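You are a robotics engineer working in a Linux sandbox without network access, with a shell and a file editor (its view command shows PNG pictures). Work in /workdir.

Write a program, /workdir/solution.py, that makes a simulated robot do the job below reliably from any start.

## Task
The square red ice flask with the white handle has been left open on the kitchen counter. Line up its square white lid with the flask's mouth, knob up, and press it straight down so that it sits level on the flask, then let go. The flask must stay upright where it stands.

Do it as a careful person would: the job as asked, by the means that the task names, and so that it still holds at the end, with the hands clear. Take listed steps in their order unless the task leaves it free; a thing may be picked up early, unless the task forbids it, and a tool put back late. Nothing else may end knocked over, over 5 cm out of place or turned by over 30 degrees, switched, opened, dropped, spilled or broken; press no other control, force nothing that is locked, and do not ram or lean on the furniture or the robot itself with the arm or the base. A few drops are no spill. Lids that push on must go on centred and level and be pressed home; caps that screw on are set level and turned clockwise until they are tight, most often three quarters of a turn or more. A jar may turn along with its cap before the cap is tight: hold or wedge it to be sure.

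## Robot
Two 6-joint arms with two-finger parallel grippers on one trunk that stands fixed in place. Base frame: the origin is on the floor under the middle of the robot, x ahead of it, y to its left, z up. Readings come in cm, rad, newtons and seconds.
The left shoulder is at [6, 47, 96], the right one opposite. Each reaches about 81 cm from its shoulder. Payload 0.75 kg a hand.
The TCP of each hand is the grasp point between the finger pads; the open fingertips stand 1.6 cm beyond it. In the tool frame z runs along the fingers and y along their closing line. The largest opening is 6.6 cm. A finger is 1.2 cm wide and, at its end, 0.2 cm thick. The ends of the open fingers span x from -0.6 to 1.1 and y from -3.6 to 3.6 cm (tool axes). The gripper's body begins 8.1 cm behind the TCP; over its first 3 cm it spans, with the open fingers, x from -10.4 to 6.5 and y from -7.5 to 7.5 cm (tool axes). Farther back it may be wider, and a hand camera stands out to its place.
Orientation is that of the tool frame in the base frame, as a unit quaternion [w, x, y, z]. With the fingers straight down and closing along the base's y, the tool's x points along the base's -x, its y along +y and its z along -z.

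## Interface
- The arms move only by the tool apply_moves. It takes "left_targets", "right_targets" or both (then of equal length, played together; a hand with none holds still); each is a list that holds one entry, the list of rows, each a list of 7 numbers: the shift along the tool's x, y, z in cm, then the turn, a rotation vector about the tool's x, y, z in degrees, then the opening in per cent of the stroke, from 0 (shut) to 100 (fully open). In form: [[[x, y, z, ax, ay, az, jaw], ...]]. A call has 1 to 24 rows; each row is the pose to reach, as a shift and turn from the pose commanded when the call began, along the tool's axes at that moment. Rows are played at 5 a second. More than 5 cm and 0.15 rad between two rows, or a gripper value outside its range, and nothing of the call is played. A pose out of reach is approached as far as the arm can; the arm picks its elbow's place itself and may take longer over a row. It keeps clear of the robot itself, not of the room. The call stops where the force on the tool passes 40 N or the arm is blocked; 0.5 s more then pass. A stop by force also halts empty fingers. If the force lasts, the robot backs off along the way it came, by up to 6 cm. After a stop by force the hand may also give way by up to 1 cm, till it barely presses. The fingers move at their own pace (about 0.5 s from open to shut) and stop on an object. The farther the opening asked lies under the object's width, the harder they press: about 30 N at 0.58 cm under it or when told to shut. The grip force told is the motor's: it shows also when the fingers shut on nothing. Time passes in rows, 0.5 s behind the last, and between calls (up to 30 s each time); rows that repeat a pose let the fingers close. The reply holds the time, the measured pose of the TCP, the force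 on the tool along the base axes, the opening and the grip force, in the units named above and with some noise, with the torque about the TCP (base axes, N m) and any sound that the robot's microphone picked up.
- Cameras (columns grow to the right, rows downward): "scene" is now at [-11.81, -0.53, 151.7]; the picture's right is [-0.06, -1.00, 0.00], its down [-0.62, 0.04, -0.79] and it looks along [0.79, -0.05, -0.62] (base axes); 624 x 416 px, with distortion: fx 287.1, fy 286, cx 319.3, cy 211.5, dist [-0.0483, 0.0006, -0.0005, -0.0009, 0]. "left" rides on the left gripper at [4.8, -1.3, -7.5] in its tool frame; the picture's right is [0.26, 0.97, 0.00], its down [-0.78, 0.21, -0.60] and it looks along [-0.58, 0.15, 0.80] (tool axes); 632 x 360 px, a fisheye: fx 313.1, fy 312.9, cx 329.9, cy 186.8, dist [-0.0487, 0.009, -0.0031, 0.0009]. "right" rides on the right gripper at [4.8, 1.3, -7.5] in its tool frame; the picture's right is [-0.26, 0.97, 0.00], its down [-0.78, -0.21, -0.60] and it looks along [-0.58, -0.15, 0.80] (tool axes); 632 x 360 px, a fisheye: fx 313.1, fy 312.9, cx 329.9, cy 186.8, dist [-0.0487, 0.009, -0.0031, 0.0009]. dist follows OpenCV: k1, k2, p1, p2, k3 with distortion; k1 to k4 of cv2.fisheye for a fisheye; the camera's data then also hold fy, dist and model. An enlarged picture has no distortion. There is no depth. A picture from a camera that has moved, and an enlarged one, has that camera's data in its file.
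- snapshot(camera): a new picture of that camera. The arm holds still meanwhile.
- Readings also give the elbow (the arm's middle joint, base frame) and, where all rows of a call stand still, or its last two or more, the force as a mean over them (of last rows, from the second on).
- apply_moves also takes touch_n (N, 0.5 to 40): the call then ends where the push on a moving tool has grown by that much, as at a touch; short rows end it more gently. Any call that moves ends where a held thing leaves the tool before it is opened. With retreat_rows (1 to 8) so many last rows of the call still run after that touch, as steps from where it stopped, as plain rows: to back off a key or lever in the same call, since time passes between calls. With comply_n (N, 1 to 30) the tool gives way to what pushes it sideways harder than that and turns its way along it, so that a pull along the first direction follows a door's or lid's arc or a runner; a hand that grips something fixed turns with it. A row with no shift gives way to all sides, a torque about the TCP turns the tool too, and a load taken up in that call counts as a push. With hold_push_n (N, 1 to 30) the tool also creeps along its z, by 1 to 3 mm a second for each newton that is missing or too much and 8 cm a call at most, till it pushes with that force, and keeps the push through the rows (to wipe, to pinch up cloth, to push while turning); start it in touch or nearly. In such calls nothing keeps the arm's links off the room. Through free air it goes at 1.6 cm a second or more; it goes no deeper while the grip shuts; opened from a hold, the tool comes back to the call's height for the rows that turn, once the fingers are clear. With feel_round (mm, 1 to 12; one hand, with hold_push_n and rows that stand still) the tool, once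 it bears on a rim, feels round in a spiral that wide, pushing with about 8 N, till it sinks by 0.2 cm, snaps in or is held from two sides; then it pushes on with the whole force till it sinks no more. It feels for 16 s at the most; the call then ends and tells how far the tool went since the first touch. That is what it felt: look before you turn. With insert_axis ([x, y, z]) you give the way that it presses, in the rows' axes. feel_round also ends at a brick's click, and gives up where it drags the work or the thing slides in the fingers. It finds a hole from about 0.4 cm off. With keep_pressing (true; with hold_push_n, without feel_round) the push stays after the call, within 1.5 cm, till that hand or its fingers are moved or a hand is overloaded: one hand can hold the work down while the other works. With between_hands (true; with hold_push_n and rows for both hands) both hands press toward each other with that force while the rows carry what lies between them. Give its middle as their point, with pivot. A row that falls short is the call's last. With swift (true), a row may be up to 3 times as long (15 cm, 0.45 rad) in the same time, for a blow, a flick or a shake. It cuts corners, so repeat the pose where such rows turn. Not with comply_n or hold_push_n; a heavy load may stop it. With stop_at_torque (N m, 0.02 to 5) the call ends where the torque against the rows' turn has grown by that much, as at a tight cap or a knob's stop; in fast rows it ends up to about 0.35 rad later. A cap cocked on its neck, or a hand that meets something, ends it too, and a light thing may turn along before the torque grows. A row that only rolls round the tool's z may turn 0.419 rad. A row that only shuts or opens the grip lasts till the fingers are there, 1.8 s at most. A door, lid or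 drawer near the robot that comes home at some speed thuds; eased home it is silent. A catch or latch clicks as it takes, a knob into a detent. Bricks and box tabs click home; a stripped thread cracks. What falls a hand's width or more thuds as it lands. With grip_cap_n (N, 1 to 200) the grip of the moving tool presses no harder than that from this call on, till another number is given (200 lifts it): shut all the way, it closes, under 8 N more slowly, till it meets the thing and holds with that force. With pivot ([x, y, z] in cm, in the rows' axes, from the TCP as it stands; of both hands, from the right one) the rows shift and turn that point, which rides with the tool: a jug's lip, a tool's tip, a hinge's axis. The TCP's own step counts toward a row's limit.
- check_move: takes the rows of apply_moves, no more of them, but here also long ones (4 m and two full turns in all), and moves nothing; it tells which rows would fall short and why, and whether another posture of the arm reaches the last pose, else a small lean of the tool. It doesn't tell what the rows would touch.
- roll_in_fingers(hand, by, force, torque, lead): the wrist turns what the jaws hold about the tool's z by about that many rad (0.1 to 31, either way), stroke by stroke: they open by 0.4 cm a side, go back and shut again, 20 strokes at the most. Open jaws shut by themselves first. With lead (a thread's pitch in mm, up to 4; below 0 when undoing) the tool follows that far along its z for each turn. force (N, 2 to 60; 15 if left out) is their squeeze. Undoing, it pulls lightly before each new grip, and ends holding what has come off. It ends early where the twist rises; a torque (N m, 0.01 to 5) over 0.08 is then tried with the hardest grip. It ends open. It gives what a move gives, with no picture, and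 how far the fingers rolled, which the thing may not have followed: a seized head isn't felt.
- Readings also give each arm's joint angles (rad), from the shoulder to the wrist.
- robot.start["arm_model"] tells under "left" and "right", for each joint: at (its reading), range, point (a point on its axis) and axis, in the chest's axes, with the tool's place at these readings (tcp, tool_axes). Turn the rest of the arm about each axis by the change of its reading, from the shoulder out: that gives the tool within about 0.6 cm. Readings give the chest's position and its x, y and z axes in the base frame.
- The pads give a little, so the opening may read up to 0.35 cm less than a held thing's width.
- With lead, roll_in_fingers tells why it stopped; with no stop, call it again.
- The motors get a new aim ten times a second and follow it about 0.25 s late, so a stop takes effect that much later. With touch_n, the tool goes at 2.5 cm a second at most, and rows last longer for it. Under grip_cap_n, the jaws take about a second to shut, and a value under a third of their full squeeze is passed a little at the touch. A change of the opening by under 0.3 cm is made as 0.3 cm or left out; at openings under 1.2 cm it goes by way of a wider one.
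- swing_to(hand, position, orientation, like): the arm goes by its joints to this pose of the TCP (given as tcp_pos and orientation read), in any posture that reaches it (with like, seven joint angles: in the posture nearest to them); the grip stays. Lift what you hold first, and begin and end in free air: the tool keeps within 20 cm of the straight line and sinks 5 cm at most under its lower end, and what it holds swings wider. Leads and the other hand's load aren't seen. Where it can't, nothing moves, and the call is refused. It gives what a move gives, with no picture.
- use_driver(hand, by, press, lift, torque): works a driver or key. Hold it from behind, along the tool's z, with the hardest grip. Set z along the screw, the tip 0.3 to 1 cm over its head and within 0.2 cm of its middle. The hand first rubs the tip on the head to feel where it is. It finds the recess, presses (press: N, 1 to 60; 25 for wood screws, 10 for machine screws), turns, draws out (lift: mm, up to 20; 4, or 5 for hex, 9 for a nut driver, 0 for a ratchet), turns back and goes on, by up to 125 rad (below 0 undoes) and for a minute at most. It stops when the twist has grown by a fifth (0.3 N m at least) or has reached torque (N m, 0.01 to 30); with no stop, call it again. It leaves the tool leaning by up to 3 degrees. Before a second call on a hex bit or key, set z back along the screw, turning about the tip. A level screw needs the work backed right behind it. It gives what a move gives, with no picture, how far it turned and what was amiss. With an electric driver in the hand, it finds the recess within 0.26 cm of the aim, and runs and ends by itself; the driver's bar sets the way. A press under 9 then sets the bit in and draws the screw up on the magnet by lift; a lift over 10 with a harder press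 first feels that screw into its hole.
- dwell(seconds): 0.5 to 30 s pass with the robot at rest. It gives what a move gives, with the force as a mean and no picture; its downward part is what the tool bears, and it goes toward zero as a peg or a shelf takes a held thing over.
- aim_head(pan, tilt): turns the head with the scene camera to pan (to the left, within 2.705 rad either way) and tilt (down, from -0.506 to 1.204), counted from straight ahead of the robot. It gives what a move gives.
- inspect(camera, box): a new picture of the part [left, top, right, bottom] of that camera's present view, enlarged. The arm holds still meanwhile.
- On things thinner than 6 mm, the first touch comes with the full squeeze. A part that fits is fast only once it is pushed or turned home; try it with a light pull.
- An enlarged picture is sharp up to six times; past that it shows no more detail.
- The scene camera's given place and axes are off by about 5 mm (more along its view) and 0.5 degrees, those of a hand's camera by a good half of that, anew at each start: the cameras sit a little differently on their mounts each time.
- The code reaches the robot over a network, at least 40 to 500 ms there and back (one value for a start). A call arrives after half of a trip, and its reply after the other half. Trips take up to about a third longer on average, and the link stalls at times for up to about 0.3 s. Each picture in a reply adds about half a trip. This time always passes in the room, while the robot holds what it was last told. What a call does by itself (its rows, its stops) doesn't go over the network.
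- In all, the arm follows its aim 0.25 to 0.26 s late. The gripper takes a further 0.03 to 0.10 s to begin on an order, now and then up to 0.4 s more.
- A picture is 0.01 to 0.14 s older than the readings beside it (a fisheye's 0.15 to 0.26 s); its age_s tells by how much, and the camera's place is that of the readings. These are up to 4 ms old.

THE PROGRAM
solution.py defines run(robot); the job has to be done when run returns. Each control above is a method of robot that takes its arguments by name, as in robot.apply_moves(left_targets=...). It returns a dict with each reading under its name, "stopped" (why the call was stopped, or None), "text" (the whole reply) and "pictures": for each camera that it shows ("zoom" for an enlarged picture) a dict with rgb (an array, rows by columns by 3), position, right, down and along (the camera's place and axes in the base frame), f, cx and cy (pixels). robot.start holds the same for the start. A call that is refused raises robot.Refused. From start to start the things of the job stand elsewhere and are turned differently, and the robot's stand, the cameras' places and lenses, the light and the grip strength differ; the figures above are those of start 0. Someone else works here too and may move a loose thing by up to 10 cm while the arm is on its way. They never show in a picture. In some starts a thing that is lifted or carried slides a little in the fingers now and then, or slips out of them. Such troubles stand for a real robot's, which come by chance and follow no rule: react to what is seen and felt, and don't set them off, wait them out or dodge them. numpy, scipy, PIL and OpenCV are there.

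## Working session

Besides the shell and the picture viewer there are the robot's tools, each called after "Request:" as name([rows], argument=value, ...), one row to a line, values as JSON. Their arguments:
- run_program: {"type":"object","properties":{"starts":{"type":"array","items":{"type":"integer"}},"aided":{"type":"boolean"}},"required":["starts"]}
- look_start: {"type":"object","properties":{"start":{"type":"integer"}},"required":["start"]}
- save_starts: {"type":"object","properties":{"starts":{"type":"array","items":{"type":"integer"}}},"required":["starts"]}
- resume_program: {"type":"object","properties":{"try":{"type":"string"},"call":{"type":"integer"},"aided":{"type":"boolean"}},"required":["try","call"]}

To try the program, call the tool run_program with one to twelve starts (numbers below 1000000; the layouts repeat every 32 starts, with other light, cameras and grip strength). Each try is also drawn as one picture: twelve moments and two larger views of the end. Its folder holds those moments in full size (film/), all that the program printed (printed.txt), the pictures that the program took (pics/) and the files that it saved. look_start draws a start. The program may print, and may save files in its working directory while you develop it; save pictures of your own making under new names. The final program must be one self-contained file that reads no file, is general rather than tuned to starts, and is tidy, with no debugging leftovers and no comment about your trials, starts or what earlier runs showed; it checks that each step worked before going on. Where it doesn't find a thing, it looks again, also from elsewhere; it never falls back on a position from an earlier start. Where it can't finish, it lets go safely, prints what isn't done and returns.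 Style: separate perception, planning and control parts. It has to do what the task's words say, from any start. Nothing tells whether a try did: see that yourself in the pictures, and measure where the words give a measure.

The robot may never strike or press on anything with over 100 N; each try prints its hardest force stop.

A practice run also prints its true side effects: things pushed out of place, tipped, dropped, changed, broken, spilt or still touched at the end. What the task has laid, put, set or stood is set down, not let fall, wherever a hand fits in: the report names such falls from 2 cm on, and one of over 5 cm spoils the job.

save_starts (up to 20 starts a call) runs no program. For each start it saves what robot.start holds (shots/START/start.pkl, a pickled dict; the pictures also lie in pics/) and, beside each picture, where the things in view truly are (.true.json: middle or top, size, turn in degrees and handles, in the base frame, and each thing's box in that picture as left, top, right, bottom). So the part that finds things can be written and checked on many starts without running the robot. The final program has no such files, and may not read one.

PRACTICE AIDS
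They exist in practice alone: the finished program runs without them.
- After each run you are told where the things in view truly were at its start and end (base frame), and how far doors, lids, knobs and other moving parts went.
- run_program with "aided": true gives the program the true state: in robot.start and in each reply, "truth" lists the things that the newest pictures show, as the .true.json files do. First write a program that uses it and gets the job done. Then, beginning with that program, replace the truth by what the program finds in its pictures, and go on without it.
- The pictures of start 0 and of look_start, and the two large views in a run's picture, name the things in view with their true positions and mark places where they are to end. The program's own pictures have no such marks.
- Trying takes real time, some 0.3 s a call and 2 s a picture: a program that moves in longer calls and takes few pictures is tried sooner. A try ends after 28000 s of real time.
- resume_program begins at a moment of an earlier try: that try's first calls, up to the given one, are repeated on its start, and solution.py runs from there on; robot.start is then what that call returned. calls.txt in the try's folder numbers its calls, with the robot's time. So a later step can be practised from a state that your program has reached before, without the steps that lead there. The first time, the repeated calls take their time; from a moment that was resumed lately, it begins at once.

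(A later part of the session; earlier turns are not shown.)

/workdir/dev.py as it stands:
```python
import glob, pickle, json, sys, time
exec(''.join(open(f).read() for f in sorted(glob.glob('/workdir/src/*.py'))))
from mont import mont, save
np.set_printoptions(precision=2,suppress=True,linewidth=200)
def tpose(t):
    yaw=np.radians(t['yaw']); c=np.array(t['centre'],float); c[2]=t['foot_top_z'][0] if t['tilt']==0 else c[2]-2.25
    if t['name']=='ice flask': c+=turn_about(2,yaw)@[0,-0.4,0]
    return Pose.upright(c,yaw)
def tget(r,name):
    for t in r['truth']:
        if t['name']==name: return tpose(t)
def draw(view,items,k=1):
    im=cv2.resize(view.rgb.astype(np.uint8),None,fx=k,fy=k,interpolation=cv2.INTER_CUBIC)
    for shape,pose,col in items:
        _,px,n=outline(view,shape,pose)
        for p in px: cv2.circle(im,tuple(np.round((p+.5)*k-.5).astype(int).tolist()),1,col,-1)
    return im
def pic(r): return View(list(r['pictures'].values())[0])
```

Request:
run_program(starts=[0,3,8,9,11,20], aided=true)

```text
start 0: the program ran to its end; ended at 185 s after 90 calls; force stops 0; side effects: none; picture: runs/012_start0/film.png
truly, at the start (base frame, cm): ice flask lid middle [62.1, 13.5, 87.2], turned 151.0 degrees; ice flask middle [66.3, -14.8, 92.5], turned -13.0 degrees
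truly, at the end (base frame, cm): ice flask lid middle [58.9, 3.6, 87.2], turned -178.0 degrees; ice flask middle [66.3, -14.8, 92.5], turned -13.0 degrees
truly, parts that move: rice dispenser lever slides from 0 (shut) to 30 (open) mm: -0 at the start, -0 to -0 on the way, -0 at the end; chopstick drawer slides from 0 (shut) to 360 (open) mm: 0 at the start, 0 to 0 on the way, 0 at the end; spoon drawer slides from 0 (shut) to 360 (open) mm: 0 at the start, 0 to 0 on the way, 0 at the end; unlock button slides from 0 (shut) to 3 (open) mm: -0 at the start, -0 to -0 on the way, -0 at the end; dispense button slides from 0 (shut) to 3 (open) mm: -0 at the start, -0 to -0 on the way, -0 at the end; reboil button slides from 0 (shut) to 3 (open) mm: -0 at the start, -0 to -0 on the way, -0 at the end
Trying again: the lid isn't where it was.
Trying again: the lid isn't where it was.
Trying again: the lid isn't where it was.
Trying again: the lid isn't where it was.
The flask is not closed: row 1 steps farther than a row can; nothing moved.

start 3: the program ran to its end; ended at 167 s after 137 calls; force stops 19, the hardest at 40 N; side effects: none; picture: runs/012_start3/film.png
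truly, at the start (base frame, cm): ice flask lid middle [64.1, 17.4, 87.2], turned 99.0 degrees; ice flask middle [61.2, -2.5, 92.5], turned 61.0 degrees
truly, at the end (base frame, cm): ice flask lid middle [61.2, -2.6, 102.3], turned 63.0 degrees; ice flask middle [61.2, -2.5, 92.5], turned 61.0 degrees; peanut bowl middle [67.0, -57.0, 87.6], turned 0.0 degrees
truly, parts that move: rice dispenser lever slides from 0 (shut) to 30 (open) mm: -0 at the start, -0 to -0 on the way, -0 at the end; unlock button slides from 0 (shut) to 3 (open) mm: -0 at the start, -0 to -0 on the way, -0 at the end; dispense button slides from 0 (shut) to 3 (open) mm: -0 at the start, -0 to -0 on the way, -0 at the end; spoon drawer slides from 0 (shut) to 360 (open) mm: 0 at the start, 0 to 0 on the way, 0 at the end; chopstick drawer slides from 0 (shut) to 360 (open) mm: 0 at the start, 0 to 0 on the way, 0 at the end; reboil button slides from 0 (shut) to 3 (open) mm: -0 at the start, -0 to -0 on the way, -0 at the end; blender dial turns from 0 (shut) to 120 (open) degrees: 0 at the start, 0 to 0 on the way, 0 at the end
Trying again: the lid has slipped out of the fingers.
The lid is pressed onto the flask.

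start 8: the program ran to its end; ended at 107 s after 63 calls; force stops 0; side effects: none; picture: runs/012_start8/film.png
truly, at the start (base frame, cm): ice flask lid middle [61.1, 13.5, 87.2], turned -85.0 degrees; ice flask middle [62.4, -9.3, 92.5], turned -85.0 degrees
truly, at the end (base frame, cm): ice flask lid middle [61.1, 13.5, 87.2], turned -85.0 degrees; ice flask middle [62.4, -9.3, 92.5], turned -85.0 degrees; water jug middle [86.7, 38.6, 92.0], turned 100.0 degrees; tea mug middle [85.2, 11.4, 89.5], turned 120.0 degrees; rice dispenser lever middle [92.7, 24.5, 108.8], slid to -0.0 (shut 0.0, open 3.0); peanut bowl middle [72.0, -67.0, 87.6], turned 0.0 degrees; chopstick drawer middle [75.7, 35.0, 70.9], slid to 0.0 (shut 0.0, open 36.0)
truly, parts that move: rice dispenser lever slides from 0 (shut) to 30 (open) mm: -0 at the start, -0 to -0 on the way, -0 at the end; chopstick drawer slides from 0 (shut) to 360 (open) mm: 0 at the start, 0 to 0 on the way, 0 at the end; spoon drawer slides from 0 (shut) to 360 (open) mm: 0 at the start, 0 to 0 on the way, 0 at the end
Trying again: the lid isn't where it was.
Trying again: the lid isn't where it was.
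Trying again: the lid isn't where it was.
Trying again: the lid isn't where it was.
Trying again: the lid isn't where it was.
The flask is not closed: row 10 steps farther than a row can; nothing moved.

start 9: the program ran to its end; ended at 120 s after 76 calls; force stops 0; side effects: none; picture: runs/012_start9/film.png
truly, at the start (base frame, cm): ice flask lid middle [66.4, 18.7, 87.2], turned -25.0 degrees; ice flask middle [63.2, -11.0, 92.5], turned 53.0 degrees
truly, at the end (base frame, cm): ice flask lid middle [63.5, -11.2, 102.3], turned -37.0 degrees; ice flask middle [63.2, -11.0, 92.5], turned 53.0 degrees; peanut bowl middle [72.0, -62.0, 87.6], turned 0.0 degrees
truly, parts that move: rice dispenser lever slides from 0 (shut) to 30 (open) mm: -0 at the start, -0 to -0 on the way, -0 at the end; chopstick drawer slides from 0 (shut) to 360 (open) mm: 0 at the start, 0 to 0 on the way, 0 at the end; spoon drawer slides from 0 (shut) to 360 (open) mm: 0 at the start, 0 to 0 on the way, 0 at the end; unlock button slides from 0 (shut) to 3 (open) mm: -0 at the start, -0 to -0 on the way, -0 at the end; dispense button slides from 0 (shut) to 3 (open) mm: -0 at the start, -0 to -0 on the way, -0 at the end; reboil button slides from 0 (shut) to 3 (open) mm: -0 at the start, -0 to -0 on the way, -0 at the end; blender dial turns from 0 (shut) to 120 (open) degrees: 0 at the start, 0 to 0 on the way, 0 at the end
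The lid is pressed onto the flask.

start 11: the program ran to its end; ended at 78 s after 50 calls; force stops 0; side effects: none; picture: runs/012_start11/film.png
truly, at the start (base frame, cm): ice flask lid middle [61.7, 18.3, 87.2], turned -12.0 degrees; ice flask middle [60.9, -2.2, 92.5], turned 173.0 degrees
truly, at the end (base frame, cm): ice flask lid middle [60.8, -1.8, 102.3], turned -7.0 degrees; ice flask middle [60.9, -2.2, 92.5], turned 173.0 degrees; peanut bowl middle [67.0, -62.0, 87.6], turned 0.0 degrees
truly, parts that move: rice dispenser lever slides from 0 (shut) to 30 (open) mm: -0 at the start, -0 to -0 on the way, -0 at the end; chopstick drawer slides from 0 (shut) to 360 (open) mm: 0 at the start, 0 to 0 on the way, 0 at the end; spoon drawer slides from 0 (shut) to 360 (open) mm: 0 at the start, 0 to 0 on the way, 0 at the end; unlock button slides from 0 (shut) to 3 (open) mm: -0 at the start, -0 to -0 on the way, -0 at the end; blender dial turns from 0 (shut) to 120 (open) degrees: 0 at the start, 0 to 0 on the way, 0 at the end
The lid is pressed onto the flask.

start 20: the program crashed; ended at 87 s after 55 calls; force stops 0; side effects: none; picture: runs/012_start20/film.png
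truly, at the start (base frame, cm): ice flask lid middle [58.2, 2.7, 87.2], turned 25.0 degrees; ice flask middle [64.6, -20.8, 92.5], turned 96.0 degrees
truly, at the end (base frame, cm): ice flask lid middle [64.3, -20.3, 102.3], turned 10.0 degrees; ice flask middle [64.6, -20.8, 92.5], turned 96.0 degrees; milk jug middle [82.5, -21.3, 91.0], turned 90.0 degrees; tea mug middle [80.2, -3.6, 89.5], turned 120.0 degrees; mango piece middle [82.5, -36.3, 87.0], turned 119.0 degrees; reboil button middle [94.0, -19.5, 111.3], slid to -0.0 (shut 0.0, open 0.3); dispense button middle [94.0, -16.0, 111.3], slid to -0.0 (shut 0.0, open 0.3); unlock button middle [94.0, -12.5, 111.3], slid to -0.0 (shut 0.0, open 0.3); fruit bowl middle [83.5, -38.0, 87.1], turned 0.0 degrees; mango piece middle [82.5, -39.7, 87.0], turned -119.0 degrees; spoon drawer middle [70.7, -24.8, 70.9], slid to 0.0 (shut 0.0, open 36.0); rice dispenser lever middle [87.7, 9.5, 108.8], slid to -0.0 (shut 0.0, open 3.0); blender dial middle [95.2, -40.0, 90.8], turned to 0.0 degrees (shut 0.0, open 120.0)
truly, parts that move: rice dispenser lever slides from 0 (shut) to 30 (open) mm: -0 at the start, -0 to -0 on the way, -0 at the end; chopstick drawer slides from 0 (shut) to 360 (open) mm: 0 at the start, 0 to 0 on the way, 0 at the end; spoon drawer slides from 0 (shut) to 360 (open) mm: 0 at the start, 0 to 0 on the way, 0 at the end; unlock button slides from 0 (shut) to 3 (open) mm: -0 at the start, -0 to -0 on the way, -0 at the end; dispense button slides from 0 (shut) to 3 (open) mm: -0 at the start, -0 to -0 on the way, -0 at the end; reboil button slides from 0 (shut) to 3 (open) mm: -0 at the start, -0 to -0 on the way, -0 at the end; blender dial turns from 0 (shut) to 120 (open) degrees: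 0 at the start, 0 to 0 on the way, 0 at the end
Trying again: the lid isn't where it was.
Traceback (most recent call last):
  File "solution.py", line 1131, in run
    try: _run(_Proxy(robot))
         ~~~~^^^^^^^^^^^^^^^
  File "solution.py", line 1064, in run
    job.close_flask()
    ~~~~~~~~~~~~~~~^^
  File "solution.py", line 951, in close_flask
    self.withdraw(arm)
    ~~~~~~~~~~~~~^^^^^
  File "solution.py", line 1058, in withdraw
    arm.move(arm.rest_pose())
    ~~~~~~~~^^^^^^^^^^^^^^^^^
  File "solution.py", line 1100, in g
    try: r=f(*a,**k)
           ~^^^^^^^^
  File "solution.py", line 775, in move
    arrived = self.play(self.commands_to(goal, pace))
  File "solution.py", line 733, in play
    count = int(max(last.distance(command) / 3.5, last.angle(command) / 0.12)) + 1
                                                  ~~~~~~~~~~^^^^^^^^^
  File "solution.py", line 89, in angle
    return np.linalg.norm(to_rotvec(self.R.T @ other.R))
                          ~~~~~~~~~^^^^^^^^^^^^^^^^^^^^
  File "solution.py", line 47, in to_rotvec
    return Rotation.from_matrix(matrix).as_rotvec()
           ~~~~~~~~~~~~~~~~~~~~^^^^^^^^
  File "scipy/spatial/transform/_rotation.pyx", line 1143, in scipy.spatial.transform._rotation.Rotation.from_matrix
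ValueError: Non-positive determinant (left-handed or null coordinate frame) in rotation matrix 0: [[ 0.   -0.    0.  ]
 [-0.    0.01 -0.  ]
 [ 0.   -0.    0.  ]].
```

```bash
cd /workdir && for s in 0 8 20; do echo == $s; grep -E "fit lid|PLAN|PRINT|SURVEY" runs/012_start$s/dbg.txt | cut -c1-150 | head -14; done; echo; grep -v "calib" runs/012_start3/dbg.txt | cut -c1-190 | sed -n 1,75p
```

```text
== 0
    fit lid pic 5 sup 1.00 [62.7  13.6  84.96] yaw -28.6 tilt 0.3 d [ 0.2   0.1  -0.04]
SURVEY edge 55.5 flask [ 66.81 -15.13  85.05] yaw 76.9 tilt 0.1 lid [62.7  13.6  84.96] yaw -28.6 tilt 0.3 misfit [29.03 15.53  0.28]
PLAN left head -60 pitch 40 turn 31 goal [59.5   3.5  85.05] yaw 2.6 tilt 0.0 closes False cost 0.2
    fit lid pic 8 sup 0.96 [62.78 13.92 85.61] yaw -24.7 tilt 3.2 d [0.08 0.32 0.66]
    fit lid pic 10 sup 0.73 [62.58 14.18 85.46] yaw -24.7 tilt 2.8 d [ 0.02  0.3  -0.02]
    fit lid pic 20 sup 1.00 [60.13  4.1  88.4 ] yaw 4.5 tilt 3.2 d [0.71 0.61 0.39]
    fit lid pic 25 sup 1.00 [59.32  3.46 86.05] yaw 2.2 tilt 0.4 d [-0.17 -0.06 -0.09]
    fit lid pic 36 sup 1.00 [59.28  3.64 85.14] yaw 2.0 tilt 0.0 d [0.28 0.14 0.14]
SURVEY edge 55.5 flask [ 66.8  -15.13  85.05] yaw 76.9 tilt 0.1 lid [59.28  3.64 85.14] yaw 2.0 tilt 0.0 misfit [20.23 15.09  0.03]
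PLAN right head 30 pitch 28 turn -15 goal [ 66.77 -15.15 100.05] yaw -13.1 tilt 0.0 closes True cost 2.0
    fit lid pic 40 sup 0.96 [58.59  2.37 84.43] yaw -3.7 tilt 9.7 d [-0.69 -1.28 -0.71]
    fit lid pic 42 sup 0.64 [59.87  1.45 84.84] yaw -2.2 tilt 9.4 d [ 0.89 -0.98 -0.11]
PRINT Trying again: the lid isn't where it was.
    fit lid pic 50 sup 1.00 [59.28  3.64 85.14] yaw 2.0 tilt 0.0 d [0.28 0.14 0.14]
== 8
    fit lid pic 5 sup 0.97 [61.09 13.43 85.01] yaw 4.9 tilt 0.4 d [ 0.59 -0.57  0.01]
SURVEY edge 55.0 flask [62.   -9.48 85.15] yaw 4.7 tilt 0.2 lid [61.09 13.43 85.01] yaw 4.9 tilt 0.4 misfit [22.88  0.16  0.36]
PLAN left head -53 pitch 25 turn 4 goal [ 58.85  -6.24 100.15] yaw 8.5 tilt 0.0 closes False cost 13.6
    fit lid pic 8 sup 0.78 [62.04 12.84 85.3 ] yaw 9.0 tilt 2.6 d [ 0.95 -0.59  0.29]
    fit lid pic 10 sup 0.41 [61.44 12.7  85.24] yaw 9.5 tilt 1.5 d [ 0.01  0.29 -0.04]
PRINT Trying again: the lid isn't where it was.
    fit lid pic 17 sup 0.97 [61.08 13.43 85.01] yaw 4.8 tilt 0.4 d [ 0.58 -0.57  0.01]
SURVEY edge 55.0 flask [62.   -9.48 85.15] yaw 4.7 tilt 0.2 lid [61.08 13.43 85.01] yaw 4.8 tilt 0.4 misfit [22.88  0.16  0.36]
PLAN left head -53 pitch 25 turn 4 goal [ 58.85  -6.24 100.15] yaw 8.5 tilt 0.0 closes False cost 13.6
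    fit lid pic 20 sup 0.82 [61.89 13.01 85.39] yaw 8.7 tilt 2.4 d [-0.07  0.18  0.06]
    fit lid pic 22 sup 0.39 [61.81 12.68 84.97] yaw 9.2 tilt 1.9 d [ 0.41  0.03 -0.32]
PRINT Trying again: the lid isn't where it was.
    fit lid pic 29 sup 0.97 [61.09 13.43 85.01] yaw 4.9 tilt 0.4 d [ 0.59 -0.57  0.01]
SURVEY edge 55.0 flask [62.   -9.48 85.15] yaw 4.7 tilt 0.2 lid [61.09 13.43 85.01] yaw 4.9 tilt 0.4 misfit [22.88  0.15  0.36]
== 20
    fit lid pic 5 sup 1.00 [59.62  3.   84.03] yaw 25.2 tilt 0.4 d [ 1.02 -0.5  -0.97]
SURVEY edge 50.6 flask [ 66.68 -20.38  83.92] yaw 6.7 tilt 0.1 lid [59.62  3.   84.03] yaw 25.2 tilt 0.4 misfit [24.41 18.53  0.4 ]
PLAN right head 37 pitch 35 turn -19 goal [ 66.68 -20.36  98.92] yaw 6.7 tilt 0.0 closes True cost 3.1
    fit lid pic 9 sup 0.95 [58.69  2.83 84.57] yaw 25.2 tilt 0.8 d [-0.93 -0.17  0.54]
    fit lid pic 11 sup 0.28 [58.97  2.69 84.45] yaw 25.6 tilt 1.6 d [ 0.33 -0.13 -0.06]
PRINT Trying again: the lid isn't where it was.
    fit lid pic 18 sup 1.00 [65.67  0.01 83.94] yaw 23.7 tilt 0.3 d [ 1.57 -0.49 -1.06]
SURVEY edge 50.6 flask [ 66.69 -20.37  83.92] yaw 6.8 tilt 0.1 lid [65.67  0.01 83.94] yaw 23.7 tilt 0.3 misfit [20.39 16.83  0.33]
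PLAN right head 24 pitch 31 turn -17 goal [ 66.69 -20.36  98.92] yaw 6.8 tilt 0.0 closes True cost 13.2
    fit lid pic 22 sup 0.99 [63.94  0.27 84.75] yaw 23.9 tilt 0.9 d [-0.82  0.47  0.25]
    fit lid pic 24 sup 0.68 [63.93  0.27 84.74] yaw 23.4 tilt 1.3 d [0.04 0.05 0.1 ]
    fit lid pic 34 sup 0.95 [ 66.24 -20.47 102.43] yaw 5.9 tilt 1.4 d [-0.09  0.26 -0.15]
    fit lid pic 39 sup 0.99 [ 66.87 -20.58 100.51] yaw 6.5 tilt 0.3 d [ 0.03 -0.    0.02]
    fit lid pic 44 sup 1.00 [ 66.67 -20.27 100.23] yaw 7.2 tilt 0.5 d [-0.04  0.01  0.01]

      truth (array([64.1, 17.4, 85. ]), 99.0, 0) (array([61.55, -2.69, 85.  ]), 61.0, 0)
      truth (array([64.1, 17.4, 85. ]), 99.0, 0) (array([61.55, -2.69, 85.  ]), 61.0, 0)
    fit flask pic 4 sup 0.98 [61.22 -1.8  84.56] yaw -28.4 tilt 0.3 d [ 0.42 -0.31 -0.44]
      truth (array([64.1, 17.4, 85. ]), 99.0, 0) (array([61.55, -2.69, 85.  ]), 61.0, 0)
    fit lid pic 5 sup 0.96 [63.47 18.3  84.75] yaw 9.2 tilt 0.4 d [ 0.77 -0.2  -0.25]
SURVEY edge 49.2 flask [61.22 -1.8  84.56] yaw -28.4 tilt 0.3 lid [63.47 18.3  84.75] yaw 9.2 tilt 0.4 misfit [20.3  37.59  0.44]
PLAN left head -1 pitch 28 turn -38 goal [61.23 -1.88 99.56] yaw -28.4 tilt 0.0 closes True cost 9.6
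  move #7 t12 l p[ 50.28  18.62 106.85] wr 48.1 F[-11.7, 12.4, -6.2] gap 6.59 miss [0.03 0.19 0.24] [-0.3 -0.5  0.1]
  move #8 t14 l p[56.08 18.56 93.9 ] wr 47.6 F[-13.3, 10.1, 0.7] gap 6.59 miss [-0.17  0.19 -0.46] [0.8 0.6 0.1]
      truth (array([64.1, 17.4, 85. ]), 99.0, 0) (array([61.55, -2.69, 85.  ]), 61.0, 0)
    fit lid pic 8 sup 1.00 [64.06 17.93 83.96] yaw 12.9 tilt 4.5 d [ 0.6  -0.37 -0.79]
  move #10 t17 l p[61.24 18.34 90.3 ] wr 48.1 F[-14.6, 9.4, 4.3] gap 6.59 miss [ 0.04  0.01 -0.19] [-0.2  0.1  0. ]
      truth (array([64.1, 17.4, 85. ]), 99.0, 0) (array([61.55, -2.69, 85.  ]), 61.0, 0)
    fit lid pic 10 sup 0.64 [64.19 18.41 84.34] yaw 12.4 tilt 4.5 d [0.06 0.69 0.26]
  move #12 t19 l p[61.25 18.36 90.15] wr 47.9 F[16.7, -10.9, -9.0] gap 6.59 miss [ 0.05  0.04 -0.34] [0.3 0.3 0.1]
  move #13 t20 l p[63.14 18.35 88.9 ] wr 49.3 F[-15.8, 10.5, 5.1] gap 6.59 miss [-0.06  0.05  0.21] [ 0.3 -0.4  0.1]
  bear 4.0 #14 t22 l p[63.17 18.34 88.85] wr 49.4 F[1.0, -0.1, 8.6] gap 6.59 True
  bear -2.0 #15 t24 l p[63.17 18.35 88.31] wr 49.4 F[-2.5, 2.4, 2.7] gap 6.59 True
  grip 0.0 #16 t26 l p[63.16 18.34 88.32] wr 49.4 F[-1.5, 0.8, 2.3] gap 2.66
      truth (array([64.1, 17.1, 85. ]), 99.0, 0) (array([61.55, -2.69, 85.  ]), 61.0, 0)
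   handpic 16
  move #18 t27 l p[63.11 18.32 90.56] wr 49.5 F[1.3, -0.7, -9.7] gap 2.66 miss [-0.09  0.02 -0.73] [-0.3  0.4  0.1]
  !! call 19 apply_moves stopped in row 7 (left hand): the held thing left the tool; the commanded pose is now the measured one []
  raised in move Setback('the lid has slipped out of the fingers')
PRINT Trying again: the lid has slipped out of the fingers.
  bear -4.0 #20 t32 l p[63.18 17.74 99.83] wr 51.3 F[3.8, -3.4, -4.8] gap 0.00 True
  grip 100.0 #21 t33 l p[63.21 17.64 99.97] wr 51.2 F[8.5, -5.6, -2.6] gap 6.55
  move #22 t34 l p[ 61.24  17.9  103.34] wr 50.3 F[18.4, -12.4, -2.0] gap 6.55 miss [0.03 0.19 1.17] [-0.6 -1.   0.1]
  move #23 t36 l p[ 55.92  17.91 107.2 ] wr 52.7 F[0.0, 2.3, -8.7] gap 6.55 miss [-0.35  0.01  1.16] [-0.4 -0.8 -0.2]
  move #24 t38 l p[ 50.11  18.21 109.34] wr 49.7 F[15.2, -12.5, 4.7] gap 6.55 miss [-0.16  0.09  1.3 ] [-1.1 -1.   0. ]
  move #25 t42 l p[ 37.47  49.44 112.86] wr 40.7 F[9.0, -1.1, 1.4] gap 6.55 miss [-0.53  0.08  0.86] [-0.5 -1.6  0.2]
      truth (array([63.8, 17.3, 85. ]), 97.0, 0) (array([61.55, -2.69, 85.  ]), 61.0, 0)
      truth (array([63.8, 17.3, 85. ]), 97.0, 0) (array([61.55, -2.69, 85.  ]), 61.0, 0)
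    fit flask pic 26 sup 0.98 [61.22 -1.79 84.56] yaw -28.4 tilt 0.3 d [ 0.43 -0.08 -0.  ]
      truth (array([63.8, 17.3, 85. ]), 97.0, 0) (array([61.55, -2.69, 85.  ]), 61.0, 0)
    fit lid pic 27 sup 0.96 [63.18 18.17 84.72] yaw 7.2 tilt 0.4 d [ 0.98 -0.33 -0.28]
SURVEY edge 49.2 flask [61.22 -1.79 84.56] yaw -28.4 tilt 0.3 lid [63.18 18.17 84.72] yaw 7.2 tilt 0.4 misfit [20.14 35.61  0.44]
PLAN left head -5 pitch 31 turn -36 goal [61.23 -1.87 99.56] yaw -28.4 tilt 0.0 closes True cost 9.8
  move #29 t48 l p[ 49.49  19.36 107.9 ] wr 47.7 F[-12.8, 10.8, -6.4] gap 6.55 miss [-0.52  0.1   1.29] [-0.3 -0.9  0.4]
  move #30 t50 l p[56.04 18.6  94.38] wr 47.4 F[-14.4, 9.9, 0.5] gap 6.55 miss [ 0.05 -0.16  0.05] [-0.1 -0.  -0.1]
      truth (array([63.8, 17.3, 85. ]), 97.0, 0) (array([61.55, -2.69, 85.  ]), 61.0, 0)
    fit lid pic 30 sup 1.00 [63.72 17.67 83.97] yaw 11.0 tilt 4.8 d [-0.18 -0.86 -0.89]
  move #32 t54 l p[61.07 18.21 90.75] wr 47.9 F[-15.4, 9.1, 4.8] gap 6.55 miss [ 0.14 -0.14  0.28] [-0.1 -0.1 -0.2]
      truth (array([63.8, 17.3, 85. ]), 97.0, 0) (array([61.55, -2.69, 85.  ]), 61.0, 0)
    fit lid pic 32 sup 0.74 [63.95 18.16 84.42] yaw 10.9 tilt 4.7 d [0.17 0.58 0.37]
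  move #34 t55 l p[61.27 18.09 91.91] wr 47.7 F[17.8, -11.0, -6.1] gap 6.55 miss [ 0.33 -0.26  1.44] [-1.  -1.5 -0.1]
  move #35 t56 l p[60.91 18.31 91.29] wr 47.4 F[5.6, -2.9, 3.1] gap 6.55 miss [-0.03 -0.04  0.82] [-0.6 -1.  -0.2]
  move #36 t58 l p[60.91 18.28 91.07] wr 47.5 F[-15.4, 9.1, 4.1] gap 6.55 miss [-0.03 -0.07  0.6 ] [-0.3 -0.2 -0. ]
  move #37 t60 l p[63.   18.17 88.92] wr 49.1 F[-14.4, 7.3, 7.4] gap 6.55 miss [ 0.07 -0.02  0.25] [-0.  -0.4 -0.2]
  bear 4.0 #38 t61 l p[63.01 18.2  88.88] wr 49.1 F[3.0, -1.9, 0.7] gap 6.55 True
  bear -2.0 #39 t63 l p[63.   18.19 88.3 ] wr 49.1 F[-1.3, 1.3, -3.0] gap 6.55 True
  grip 0.0 #40 t65 l p[63.01 18.2  88.33] wr 49.2 F[3.4, -3.1, -0.2] gap 2.66
      truth (array([63.8, 17. , 85. ]), 97.0, 0) (array([61.55, -2.69, 85.  ]), 61.0, 0)
   handpic 40
  move #42 t66 l p[63.09 18.   92.27] wr 49.5 F[0.3, 1.7, -9.6] gap 2.66 miss [ 0.16 -0.19  0.99] [-0.3 -0.9 -0.7]
  move #43 t69 l p[ 62.77  17.34 106.94] wr 53.4 F[0.0, 0.9, -10.7] gap 2.66 miss [-0.06  0.19  0.82] [-0.7 -1.1  0.6]
  move #44 t72 l p[ 60.53  -1.39 107.38] wr 60.3 F[-22.5, 21.2, -9.1] gap 2.66 miss [-0.5   0.32  1.26] [-0.  -1.   0.1]
      truth (array([ 61.2,  -1.8, 103.8]), 65.0, 1) (array([61.55, -2.69, 85.  ]), 61.0, 0)
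    fit lid pic 44 sup 0.95 [ 60.82  -0.98 103.39] yaw -24.8 tilt 1.1 d [ 0.14  0.56 -0.43]
  move #46 t74 l p[ 60.61  -1.78 105.65] wr 60.0 F[3.6, -5.4, 6.4] gap 2.66 miss [-0.49 -0.06  1.24] [-0.2 -0.  -0.3]
  move #47 t75 l p[ 61.19  -1.7  103.84] wr 59.8 F[7.9, -6.8, 6.6] gap 2.66 miss [ 0.09  0.02 -0.57] [-0.  -0.  -0.2]
  move #48 t76 l p[ 61.    -1.79 103.65] wr 59.9 F[-23.8, 21.3, -8.6] gap 2.66 miss [-0.1  -0.07 -0.76] [ 0.5  0.5 -0. ]
  move #49 t77 l p[ 60.93  -1.78 104.99] wr 60.1 F[-27.9, 23.1, -8.0] gap 2.66 miss [-0.17 -0.06  0.58] [ 0.   0.1 -0.2]
      truth (array([ 61.4 ,  -2.8 , 101.75]), 61.0, 0) (array([61.55, -2.69, 85.  ]), 61.0, 0)
    fit lid pic 49 sup 0.84 [ 61.06  -1.99 101.32] yaw -28.9 tilt 0.1 d [ 0.01 -0.06 -0.12]
  !! call 51 apply_moves stopped in row 3 (left hand): the force on the tool passed its limit at 40 N (the readings are from after the stop); the commanded pose is now the measured one []
  move #52 t80 l p[ 60.96  -1.77 105.82] wr 60.1 F[-27.2, 22.2, -8.4] gap 2.66 miss [-0.14 -0.05  1.41] [-0.8 -0.7 -0.2]
  move #53 t81 l p[ 61.17  -1.72 104.25] wr 59.9 F[-17.2, 14.9, -5.0] gap 2.66 miss [ 0.07 -0.   -0.16] [-0.1 -0.3  0. ]
      truth (array([ 61.6 ,  -2.7 , 101.05]), 61.0, 0) (array([61.55, -2.69, 85.  ]), 61.0, 0)
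    fit lid pic 53 sup 0.84 [ 61.25  -1.9  100.69] yaw -28.4 tilt 0.2 d [-0.07 -0.01 -0.01]
  !! call 55 apply_moves stopped in row 4 (left hand): the force on the tool passed its limit at 40 N (the readings are from after the stop); the commanded pose is now the measured one []
  move #56 t84 l p[ 61.    -1.73 104.27] wr 59.7 F[-12.7, 9.6, -0.9] gap 2.66 miss [-0.09 -0.01  0.96] [-0.4 -0.5  0.1]
  bear 4.0 #57 t86 l p[ 61.02  -1.69 103.94] wr 59.6 F[-27.8, 24.1, -8.9] gap 2.66 True
      truth (array([ 61.6 ,  -2.7 , 100.85]), 61.0, 1) (array([61.55, -2.69, 85.  ]), 61.0, 0)
  bear 4.0 #59 t88 l p[ 61.16  -1.53 103.89] wr 59.6 F[1.1, 0.8, 3.5] gap 2.66 True
```

```bash
cd /workdir && python3 vf.py 3 012_start0:40 012_start0:42 012_start8:8 012_start8:10 012_start20:11 012_start3:16
```

```text
(no output)
```

View /workdir/view/a.png

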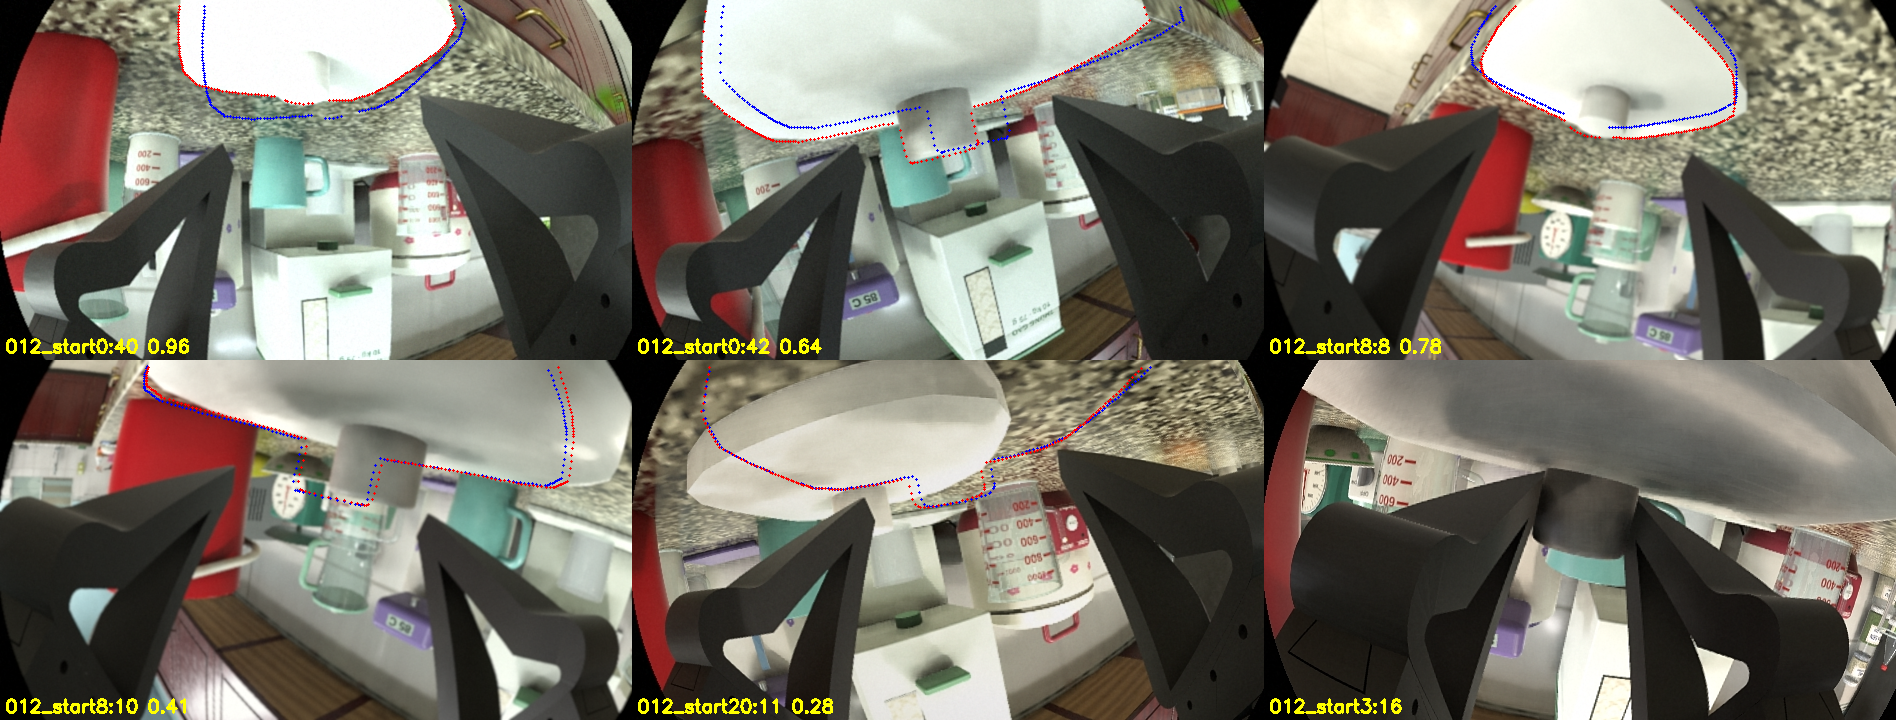

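```bash
cd /workdir && for s in 9 11 20; do echo == $s; awk '/closes True/{f=1} f' runs/012_start$s/dbg.txt | grep -vE "calib|handpic" | sed -E 's/array\(//g; s/truth \((.*\)), ([-0-9.]+), ([0-9]+)\) \((.*)/T \1 \2 \3 F \4/' | cut -c1-135 | awk '/grip 0.0/{g=1} g' | head -44; done
```

```text
== 9
  grip 0.0 #44 t78 r p[58.77  7.89 89.48] wr 58.0 F[-6.5, -8.4, 6.9] gap 2.64
      T [59.1,  8.1, 85. ]) -12.0 0 F [ 63.52, -11.24,  85.  ]), 53.0, 0)
  move #46 t80 r p[58.79  7.96 91.08] wr 58.2 F[2.4, 2.1, -9.0] gap 2.64 miss [-0.08  0.01 -1.35] [-0.7  0.6 -0. ]
  move #47 t83 r p[ 58.9    7.12 107.56] wr 57.4 F[1.0, 1.1, -7.8] gap 2.63 miss [-0.15  0.09  0.25] [0.5 0.1 0.2]
  move #48 t87 r p[ 63.32 -11.51 107.81] wr 53.9 F[16.5, 13.7, -3.3] gap 2.63 miss [ 0.06 -0.1   0.4 ] [ 0.1 -0.5  0. ]
      T [ 63.9, -11.6, 103. ]) -38.0 1 F [ 63.52, -11.24,  85.  ]), 53.0, 0)
    fit lid pic 48 sup 0.85 [ 63.64 -11.8  104.09] yaw -38.2 tilt 1.0 d [-0.12 -0.35 -0.2 ]
  move #50 t89 r p[ 63.2  -11.59 105.23] wr 53.5 F[-7.0, -4.3, 0.6] gap 2.63 miss [ 0.03 -0.15 -0.49] [-0.6  0.8 -0.5]
  move #51 t90 r p[ 63.35 -11.44 105.35] wr 53.5 F[15.8, 14.7, -1.2] gap 2.63 miss [ 0.18 -0.   -0.37] [-0.2 -0.   0.1]
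  move #52 t91 r p[ 63.17 -11.36 105.21] wr 53.3 F[20.9, 16.5, -1.9] gap 2.63 miss [-0.    0.08 -0.51] [0.1 0.2 0.2]
  move #53 t92 r p[ 63.08 -11.46 105.67] wr 53.4 F[-0.2, -1.1, -9.7] gap 2.63 miss [-0.09 -0.02 -0.05] [-0.3  0.2  0.1]
      T [ 63.7, -11.2, 101.1]) -36.0 1 F [ 63.52, -11.24,  85.  ]), 53.0, 0)
    fit lid pic 53 sup 0.90 [ 63.68 -11.35 102.  ] yaw -36.3 tilt 0.2 d [ 0.26  0.08 -0.13]
  move #55 t94 r p[ 63.2  -11.44 105.83] wr 53.4 F[20.0, 15.4, -2.2] gap 2.63 miss [ 0.02 -0.    0.12] [0.3 0.2 0.2]
      T [ 63.6, -11.3, 101.3]) -36.0 0 F [ 63.52, -11.24,  85.  ]), 53.0, 0)
    fit lid pic 55 sup 0.93 [ 63.58 -11.42 102.18] yaw -36.3 tilt 0.2 d [ 0.04 -0.06 -0.12]
  move #57 t96 r p[ 63.2  -11.55 104.67] wr 53.1 F[3.5, 1.6, 5.5] gap 2.63 miss [ 0.03 -0.11  0.06] [-0.  -0.3 -0.4]
  bear 4.0 #58 t98 r p[ 63.19 -11.51 104.41] wr 53.0 F[5.1, 4.1, 7.9] gap 2.63 True
      T [ 63.5, -11.2, 100. ]) -37.0 0 F [ 63.52, -11.24,  85.  ]), 53.0, 0)
  bear 4.0 #60 t100 r p[ 63.19 -11.52 104.41] wr 53.0 F[8.0, 8.7, 10.8] gap 2.63 True
      T [ 63.5, -11.2, 100. ]) -37.0 0 F [ 63.52, -11.24,  85.  ]), 53.0, 0)
      T [ 63.5, -11.2, 100. ]) -37.0 0 F [ 63.52, -11.24,  85.  ]), 53.0, 0)
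    fit lid pic 61 sup 0.89 [ 63.6  -11.4  100.88] yaw -36.9 tilt 0.4 d [ 0.02  0.06 -0.  ]
  bear 12.0 #63 t103 r p[ 63.23 -11.46 104.38] wr 52.9 F[8.5, 7.8, 19.2] gap 2.63 True
      T [ 63.5, -11.2, 100. ]) -37.0 0 F [ 63.52, -11.24,  85.  ]), 53.0, 0)
  bear 26.0 #65 t105 r p[ 63.25 -11.43 104.29] wr 52.9 F[12.6, 10.7, 33.7] gap 2.63 True
      T [ 63.5, -11.2, 100. ]) -37.0 0 F [ 63.52, -11.24,  85.  ]), 53.0, 0)
  bear -4.0 #67 t107 r p[ 63.19 -11.43 104.37] wr 52.8 F[1.5, 0.3, 3.2] gap 2.63 True
      T [ 63.5, -11.2, 100. ]) -37.0 0 F [ 63.42, -11.24,  85.  ]), 53.0, 0)
  grip 100.0 #69 t110 r p[ 63.18 -11.43 104.35] wr 52.8 F[1.3, 0.2, 2.0] gap 6.60
      T [ 63.5, -11.2, 100. ]) -37.0 0 F [ 63.52, -11.24,  85.  ]), 53.0, 0)
  move #71 t111 r p[ 61.34 -11.51 106.41] wr 52.0 F[16.8, 14.2, -1.7] gap 6.60 miss [ 0.15  0.16 -0.14] [0.  0.1 0.6]
  move #72 t113 r p[ 56.14 -12.31 110.68] wr 54.3 F[-0.9, -1.5, -8.7] gap 6.60 miss [-0.14 -0.04  0.26] [ 0.  -0.1 -0.2]
  move #73 t115 r p[ 50.42 -12.88 112.61] wr 52.3 F[14.4, 14.7, 5.1] gap 6.60 miss [0.09 0.11 0.17] [ 0.2 -0.2 -0.1]
  move #74 t120 r p[ 37.41 -49.33 112.54] wr 38.3 F[11.8, -1.0, 6.2] gap 6.60 miss [-0.59  0.01  0.54] [-0.3 -1.3 -0.1]
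      T [ 63.5, -11.2, 100. ]) -37.0 0 F [ 63.52, -11.24,  85.  ]), 53.0, 0)
      T [ 63.5, -11.2, 100. ]) -37.0 0 F [ 63.52, -11.24,  85.  ]), 53.0, 0)
    fit lid pic 75 sup 0.89 [ 63.59 -11.39 100.89] yaw 53.0 tilt 0.3 d [1.19 0.61 0.01]
    fit flask pic 75 sup 0.97 [ 63.61 -11.32  85.88] yaw 53.3 tilt 0.4 d [ 1.22 -0.57 -0.  ]
SURVEY edge 55.9 flask [ 63.61 -11.32  85.88] yaw 53.3 tilt 0.4 lid [ 63.59 -11.39 100.89] yaw 53.0 tilt 0.3 misfit [0.07 0.32 0.33]
PRINT The lid is pressed onto the flask.
END t 119.5 calls 76
== 11
  grip 0.0 #16 t30 l p[61.71 18.08 88.48] wr 45.1 F[-0.6, 0.1, 2.8] gap 2.66
      T [61.6, 18.2, 85. ]) -12.0 0 F [60.95, -1.8 , 85.  ]), 173.0, 0)
  move #18 t32 l p[61.51 18.15 91.05] wr 45.4 F[0.1, -0.7, -10.1] gap 2.66 miss [-0.04 -0.15 -0.38] [-0.1  0.9 -0.2]
  move #19 t36 l p[ 61.67  17.36 106.54] wr 49.4 F[5.6, -1.7, -7.1] gap 2.66 miss [0.17 0.17 0.14] [ 0.4 -0.6  0. ]
  move #20 t39 l p[ 60.53  -2.02 106.31] wr 57.4 F[-21.0, 18.5, -6.6] gap 2.66 miss [-0.08 -0.18 -0.09] [-0.5  0.2  0.1]
      T [ 60.5 ,  -1.1 , 101.85]) -2.0 3 F [60.95, -1.8 , 85.  ]), 173.0, 0)
    fit lid pic 20 sup 1.00 [ 59.7   -1.15 102.11] yaw -3.0 tilt 3.7 d [-0.82  0.81 -0.65]
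  move #22 t42 l p[ 60.83  -2.05 104.47] wr 57.6 F[-21.4, 14.9, -2.5] gap 2.66 miss [ 0.08  0.03 -0.23] [0.6 0.3 0.2]
  move #23 t43 l p[ 60.81  -2.2  104.51] wr 57.6 F[18.4, -14.9, 2.6] gap 2.66 miss [ 0.06 -0.12 -0.19] [ 0.2 -0.1 -0.1]
  move #24 t44 l p[ 60.84  -2.09 103.87] wr 57.4 F[26.1, -19.5, 1.4] gap 2.66 miss [ 0.09 -0.01 -0.83] [0.1 0.3 0.1]
  move #25 t45 l p[ 60.81  -2.05 104.51] wr 57.4 F[1.6, -2.4, -9.0] gap 2.66 miss [ 0.06  0.03 -0.19] [-0.1 -0.   0.2]
      T [ 61.3 ,  -2.  , 100.75]) -8.0 1 F [60.95, -1.8 , 85.  ]), 173.0, 0)
    fit lid pic 25 sup 0.90 [ 61.01  -2.24 100.74] yaw -8.4 tilt 0.4 d [ 0.15 -0.23 -0.22]
  move #27 t47 l p[ 60.74  -2.1  104.37] wr 57.3 F[24.3, -17.4, -0.8] gap 2.66 miss [-0.01 -0.02 -0.33] [ 0.4  0.1 -0.5]
  move #28 t48 l p[ 60.61  -2.06 104.35] wr 57.3 F[6.0, -3.9, -7.3] gap 2.66 miss [-0.14  0.02 -0.35] [0.4 0.6 0.2]
  move #29 t49 l p[ 60.7   -2.06 104.72] wr 57.3 F[3.5, -4.1, -7.3] gap 2.66 miss [-0.05  0.02  0.02] [-0.2  0.2 -0.1]
      T [ 61.1,  -1.8, 101.2]) -7.0 1 F [60.95, -1.8 , 85.  ]), 173.0, 0)
    fit lid pic 29 sup 0.93 [ 60.98  -2.05 101.06] yaw -8.0 tilt 0.4 d [ 0.24 -0.03 -0.12]
  move #31 t51 l p[ 60.84  -2.04 104.61] wr 57.2 F[25.9, -17.3, -0.2] gap 2.66 miss [ 0.09  0.04 -0.08] [-0.2  0.1  0.1]
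      T [ 61.  ,  -1.8 , 101.15]) -7.0 0 F [60.95, -1.8 , 85.  ]), 173.0, 0)
    fit lid pic 31 sup 0.99 [ 60.9   -2.01 100.94] yaw -8.0 tilt 0.1 d [ 0.02 -0.01 -0.13]
  move #33 t53 l p[ 60.67  -2.11 103.52] wr 56.9 F[25.5, -18.2, 0.6] gap 2.66 miss [-0.08 -0.03 -0.07] [ 0.3  0.3 -0.1]
  bear 4.0 #34 t55 l p[ 60.68  -2.13 103.3 ] wr 57.0 F[-19.0, 15.5, 3.3] gap 2.66 True
      T [ 60.8,  -1.8, 100. ]) -7.0 0 F [60.95, -1.8 , 85.  ]), 173.0, 0)
      T [ 60.8,  -1.8, 100. ]) -7.0 0 F [60.95, -1.8 , 85.  ]), 173.0, 0)
    fit lid pic 35 sup 0.92 [60.66 -2.08 99.86] yaw -8.1 tilt 0.4 d [-0.03 -0.02 -0.  ]
  bear 12.0 #37 t58 l p[ 60.68  -2.18 103.36] wr 56.9 F[-5.6, 5.3, 14.1] gap 2.66 True
      T [ 60.8,  -1.9, 100. ]) -7.0 0 F [60.95, -1.8 , 85.  ]), 173.0, 0)
  bear 26.0 #39 t61 l p[ 60.71  -2.18 103.15] wr 56.9 F[1.9, 1.5, 32.5] gap 2.66 True
      T [ 60.8,  -1.9, 100. ]) -7.0 0 F [60.95, -1.8 , 85.  ]), 173.0, 0)
  bear -4.0 #41 t64 l p[ 60.65  -2.12 103.31] wr 56.8 F[-19.0, 15.2, -4.1] gap 2.66 True
      T [ 60.8 ,  -1.8 , 100.05]) -7.0 0 F [60.95, -1.8 , 85.  ]), 173.0, 0)
  grip 100.0 #43 t66 l p[ 60.68  -2.14 103.38] wr 56.8 F[-18.0, 14.0, -3.4] gap 6.59
      T [ 60.8,  -1.8, 100. ]) -7.0 0 F [60.95, -1.8 , 85.  ]), 173.0, 0)
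  move #45 t68 l p[ 59.44  -0.91 104.7 ] wr 55.7 F[21.0, -16.8, 1.9] gap 6.59 miss [ 0.19 -0.17 -0.88] [0.2 0.5 0.7]
  move #46 t70 l p[ 55.41   3.   109.52] wr 55.0 F[4.4, -4.8, -5.5] gap 6.59 miss [-0.3   0.25  0.1 ] [ 0.   0.2 -0.2]
  move #47 t71 l p[ 51.6    6.91 111.49] wr 53.9 F[16.4, -14.4, 5.3] gap 6.59 miss [ 0.15 -0.03  0.03] [-0.4 -0.  -0.2]
  move #48 t76 l p[ 37.29  49.4  112.57] wr 39.6 F[7.3, 0.0, -1.0] gap 6.59 miss [-0.71  0.06  0.57] [ 0.4 -0.7  0.2]
      T [ 60.8,  -1.8, 100. ]) -7.0 0 F [60.95, -1.8 , 85.  ]), 173.0, 0)
      T [ 60.8,  -1.8, 100. ]) -7.0 0 F [60.95, -1.8 , 85.  ]), 173.0, 0)
    fit lid pic 49 sup 0.95 [60.75 -2.01 99.86] yaw 82.1 tilt 0.4 d [ 0.05 -0.01 -0.  ]
    fit flask pic 49 sup 0.94 [60.8  -1.99 84.86] yaw -8.0 tilt 0.2 d [-0.51 -0.27  0.  ]
SURVEY edge 49.7 flask [60.8  -1.99 84.86] yaw -8.0 tilt 0.2 lid [60.75 -2.01 99.86] yaw 82.1 tilt 0.4 misfit [0.05 0.13 0.37]
PRINT The lid is pressed onto the flask.
== 20
  grip 0.0 #30 t53 r p[65.55  0.24 87.53] wr 57.9 F[-6.1, -7.2, 3.5] gap 2.60
      T [64.1, -0.2, 85. ]) 23.0 0 F [ 65.  , -20.76,  85.  ]), 96.0, 0)
  move #32 t54 r p[65.32 -0.08 89.23] wr 58.0 F[-1.5, -2.0, -9.0] gap 2.60 miss [-0.12  0.02 -1.26] [-0.5  0.5  0. ]
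  move #33 t57 r p[ 65.31  -1.45 105.2 ] wr 56.5 F[15.9, 19.2, -5.3] gap 2.60 miss [-0.16  0.07 -0.18] [-0.   0.3 -0.3]
  move #34 t60 r p[ 66.29 -20.51 106.14] wr 52.4 F[19.8, 12.1, 0.2] gap 2.60 miss [-0.14 -0.12  0.66] [ 0.6 -0.4  0.1]
      T [ 64.6, -20.9, 103.5]) 6.0 1 F [ 65.  , -20.76,  85.  ]), 96.0, 0)
    fit lid pic 34 sup 0.95 [ 66.24 -20.47 102.43] yaw 5.9 tilt 1.4 d [-0.09  0.26 -0.15]
  move #36 t62 r p[ 66.55 -20.23 103.59] wr 51.8 F[3.5, 3.9, 6.1] gap 2.60 miss [-0.04 -0.17 -0.18] [-0.5  0.5 -0.3]
  move #37 t63 r p[ 66.55 -20.02 103.31] wr 51.6 F[6.4, 3.9, 5.5] gap 2.60 miss [-0.04  0.04 -0.46] [0.1 0.2 0.1]
  move #38 t64 r p[ 66.57 -20.15 103.36] wr 51.6 F[-1.9, -1.2, -9.2] gap 2.60 miss [-0.02 -0.09 -0.41] [-0.1  0.3  0.4]
  move #39 t65 r p[ 66.73 -20.28 104.04] wr 51.8 F[-2.0, -4.2, -6.7] gap 2.60 miss [ 0.14 -0.22  0.27] [-0.1 -0.2 -0.2]
      T [ 65.2, -20.9, 101.6]) 6.0 1 F [ 65.  , -20.76,  85.  ]), 96.0, 0)
    fit lid pic 39 sup 0.99 [ 66.87 -20.58 100.51] yaw 6.5 tilt 0.3 d [ 0.03 -0.    0.02]
  move #41 t66 r p[ 66.53 -20.21 103.52] wr 51.7 F[18.8, 12.1, 1.0] gap 2.60 miss [-0.05 -0.15 -0.26] [-0.5  0.2 -0.4]
  move #42 t67 r p[ 66.52 -20.22 103.36] wr 51.7 F[-2.2, -0.1, -8.3] gap 2.60 miss [-0.06 -0.16 -0.42] [-0.4  0.6 -0.2]
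  move #43 t67 r p[ 66.55 -20.14 103.57] wr 51.6 F[3.2, 0.4, -7.0] gap 2.60 miss [-0.03 -0.08 -0.21] [-0.2  0.1  0.1]
  move #44 t68 r p[ 66.61 -20.02 103.78] wr 51.7 F[-1.1, -0.9, -8.2] gap 2.60 miss [0.03 0.04 0.  ] [0.5 0.  0.2]
      T [ 65.1, -20.6, 101.3]) 7.0 1 F [ 65.  , -20.76,  85.  ]), 96.0, 0)
    fit lid pic 44 sup 1.00 [ 66.67 -20.27 100.23] yaw 7.2 tilt 0.5 d [-0.04  0.01  0.01]
  move #46 t70 r p[ 66.49 -20.17 102.55] wr 51.3 F[4.7, 2.3, 7.6] gap 2.60 miss [-0.09 -0.11 -0.12] [-0.1  0.5 -0. ]
  bear 4.0 #47 t72 r p[ 66.52 -20.15 102.51] wr 51.3 F[5.0, 5.3, 10.8] gap 2.60 True
      T [ 65. , -20.8, 100. ]) 7.0 0 F [ 65.  , -20.76,  85.  ]), 96.0, 0)
    fit lid pic 47 sup 1.00 [ 66.68 -20.48  98.93] yaw 7.0 tilt 0.2 d [ 0.07 -0.03  0.01]
  bear 12.0 #49 t74 r p[ 66.58 -20.19 102.46] wr 51.2 F[5.1, 5.1, 17.7] gap 2.60 True
  bear 26.0 #50 t75 r p[ 66.61 -20.18 102.4 ] wr 51.1 F[-1.6, -0.7, 27.1] gap 2.60 True
  bear -4.0 #51 t77 r p[ 66.6  -20.13 102.44] wr 50.8 F[6.9, 5.4, 8.6] gap 2.60 True
  grip 100.0 #52 t79 r p[ 66.6  -20.15 102.51] wr 50.8 F[-4.8, -3.8, -1.6] gap 6.60
  move #53 t81 r p[ 62.03 -21.46 102.98] wr 53.3 F[-0.4, -0.6, -7.4] gap 6.57 miss [-2.59 -1.01 -1.73] [-9.1 20.6  2.9]
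  move #54 t84 r p[ 61.07 -19.63 103.42] wr 54.4 F[22.7, 13.6, 6.5] gap 6.60 miss [ 1.34  1.55 -5.16] [-6.8  6.8  4.1]
  move #55 t87 r p[ 60.68 -18.2  103.59] wr 53.9 F[22.5, 14.1, 5.8] gap 6.60 miss [ 6.88  3.87 -6.99] [-6.   3.6  3.2]
  raised in move ValueError('Non-positive determinant (left-handed or null coordinate frame) in rotation matrix 0: [[ 0.   -0.    0.  ]
Traceback (most recent call last):
  File "solution.py", line 1131, in run
    try: _run(_Proxy(robot))
         ~~~~^^^^^^^^^^^^^^^
  File "solution.py", line 1064, in run
    job.close_flask()
    ~~~~~~~~~~~~~~~^^
  File "solution.py", line 951, in close_flask
    self.withdraw(arm)
    ~~~~~~~~~~~~~^^^^^
  File "solution.py", line 1058, in withdraw
    arm.move(arm.rest_pose())
    ~~~~~~~~^^^^^^^^^^^^^^^^^
```

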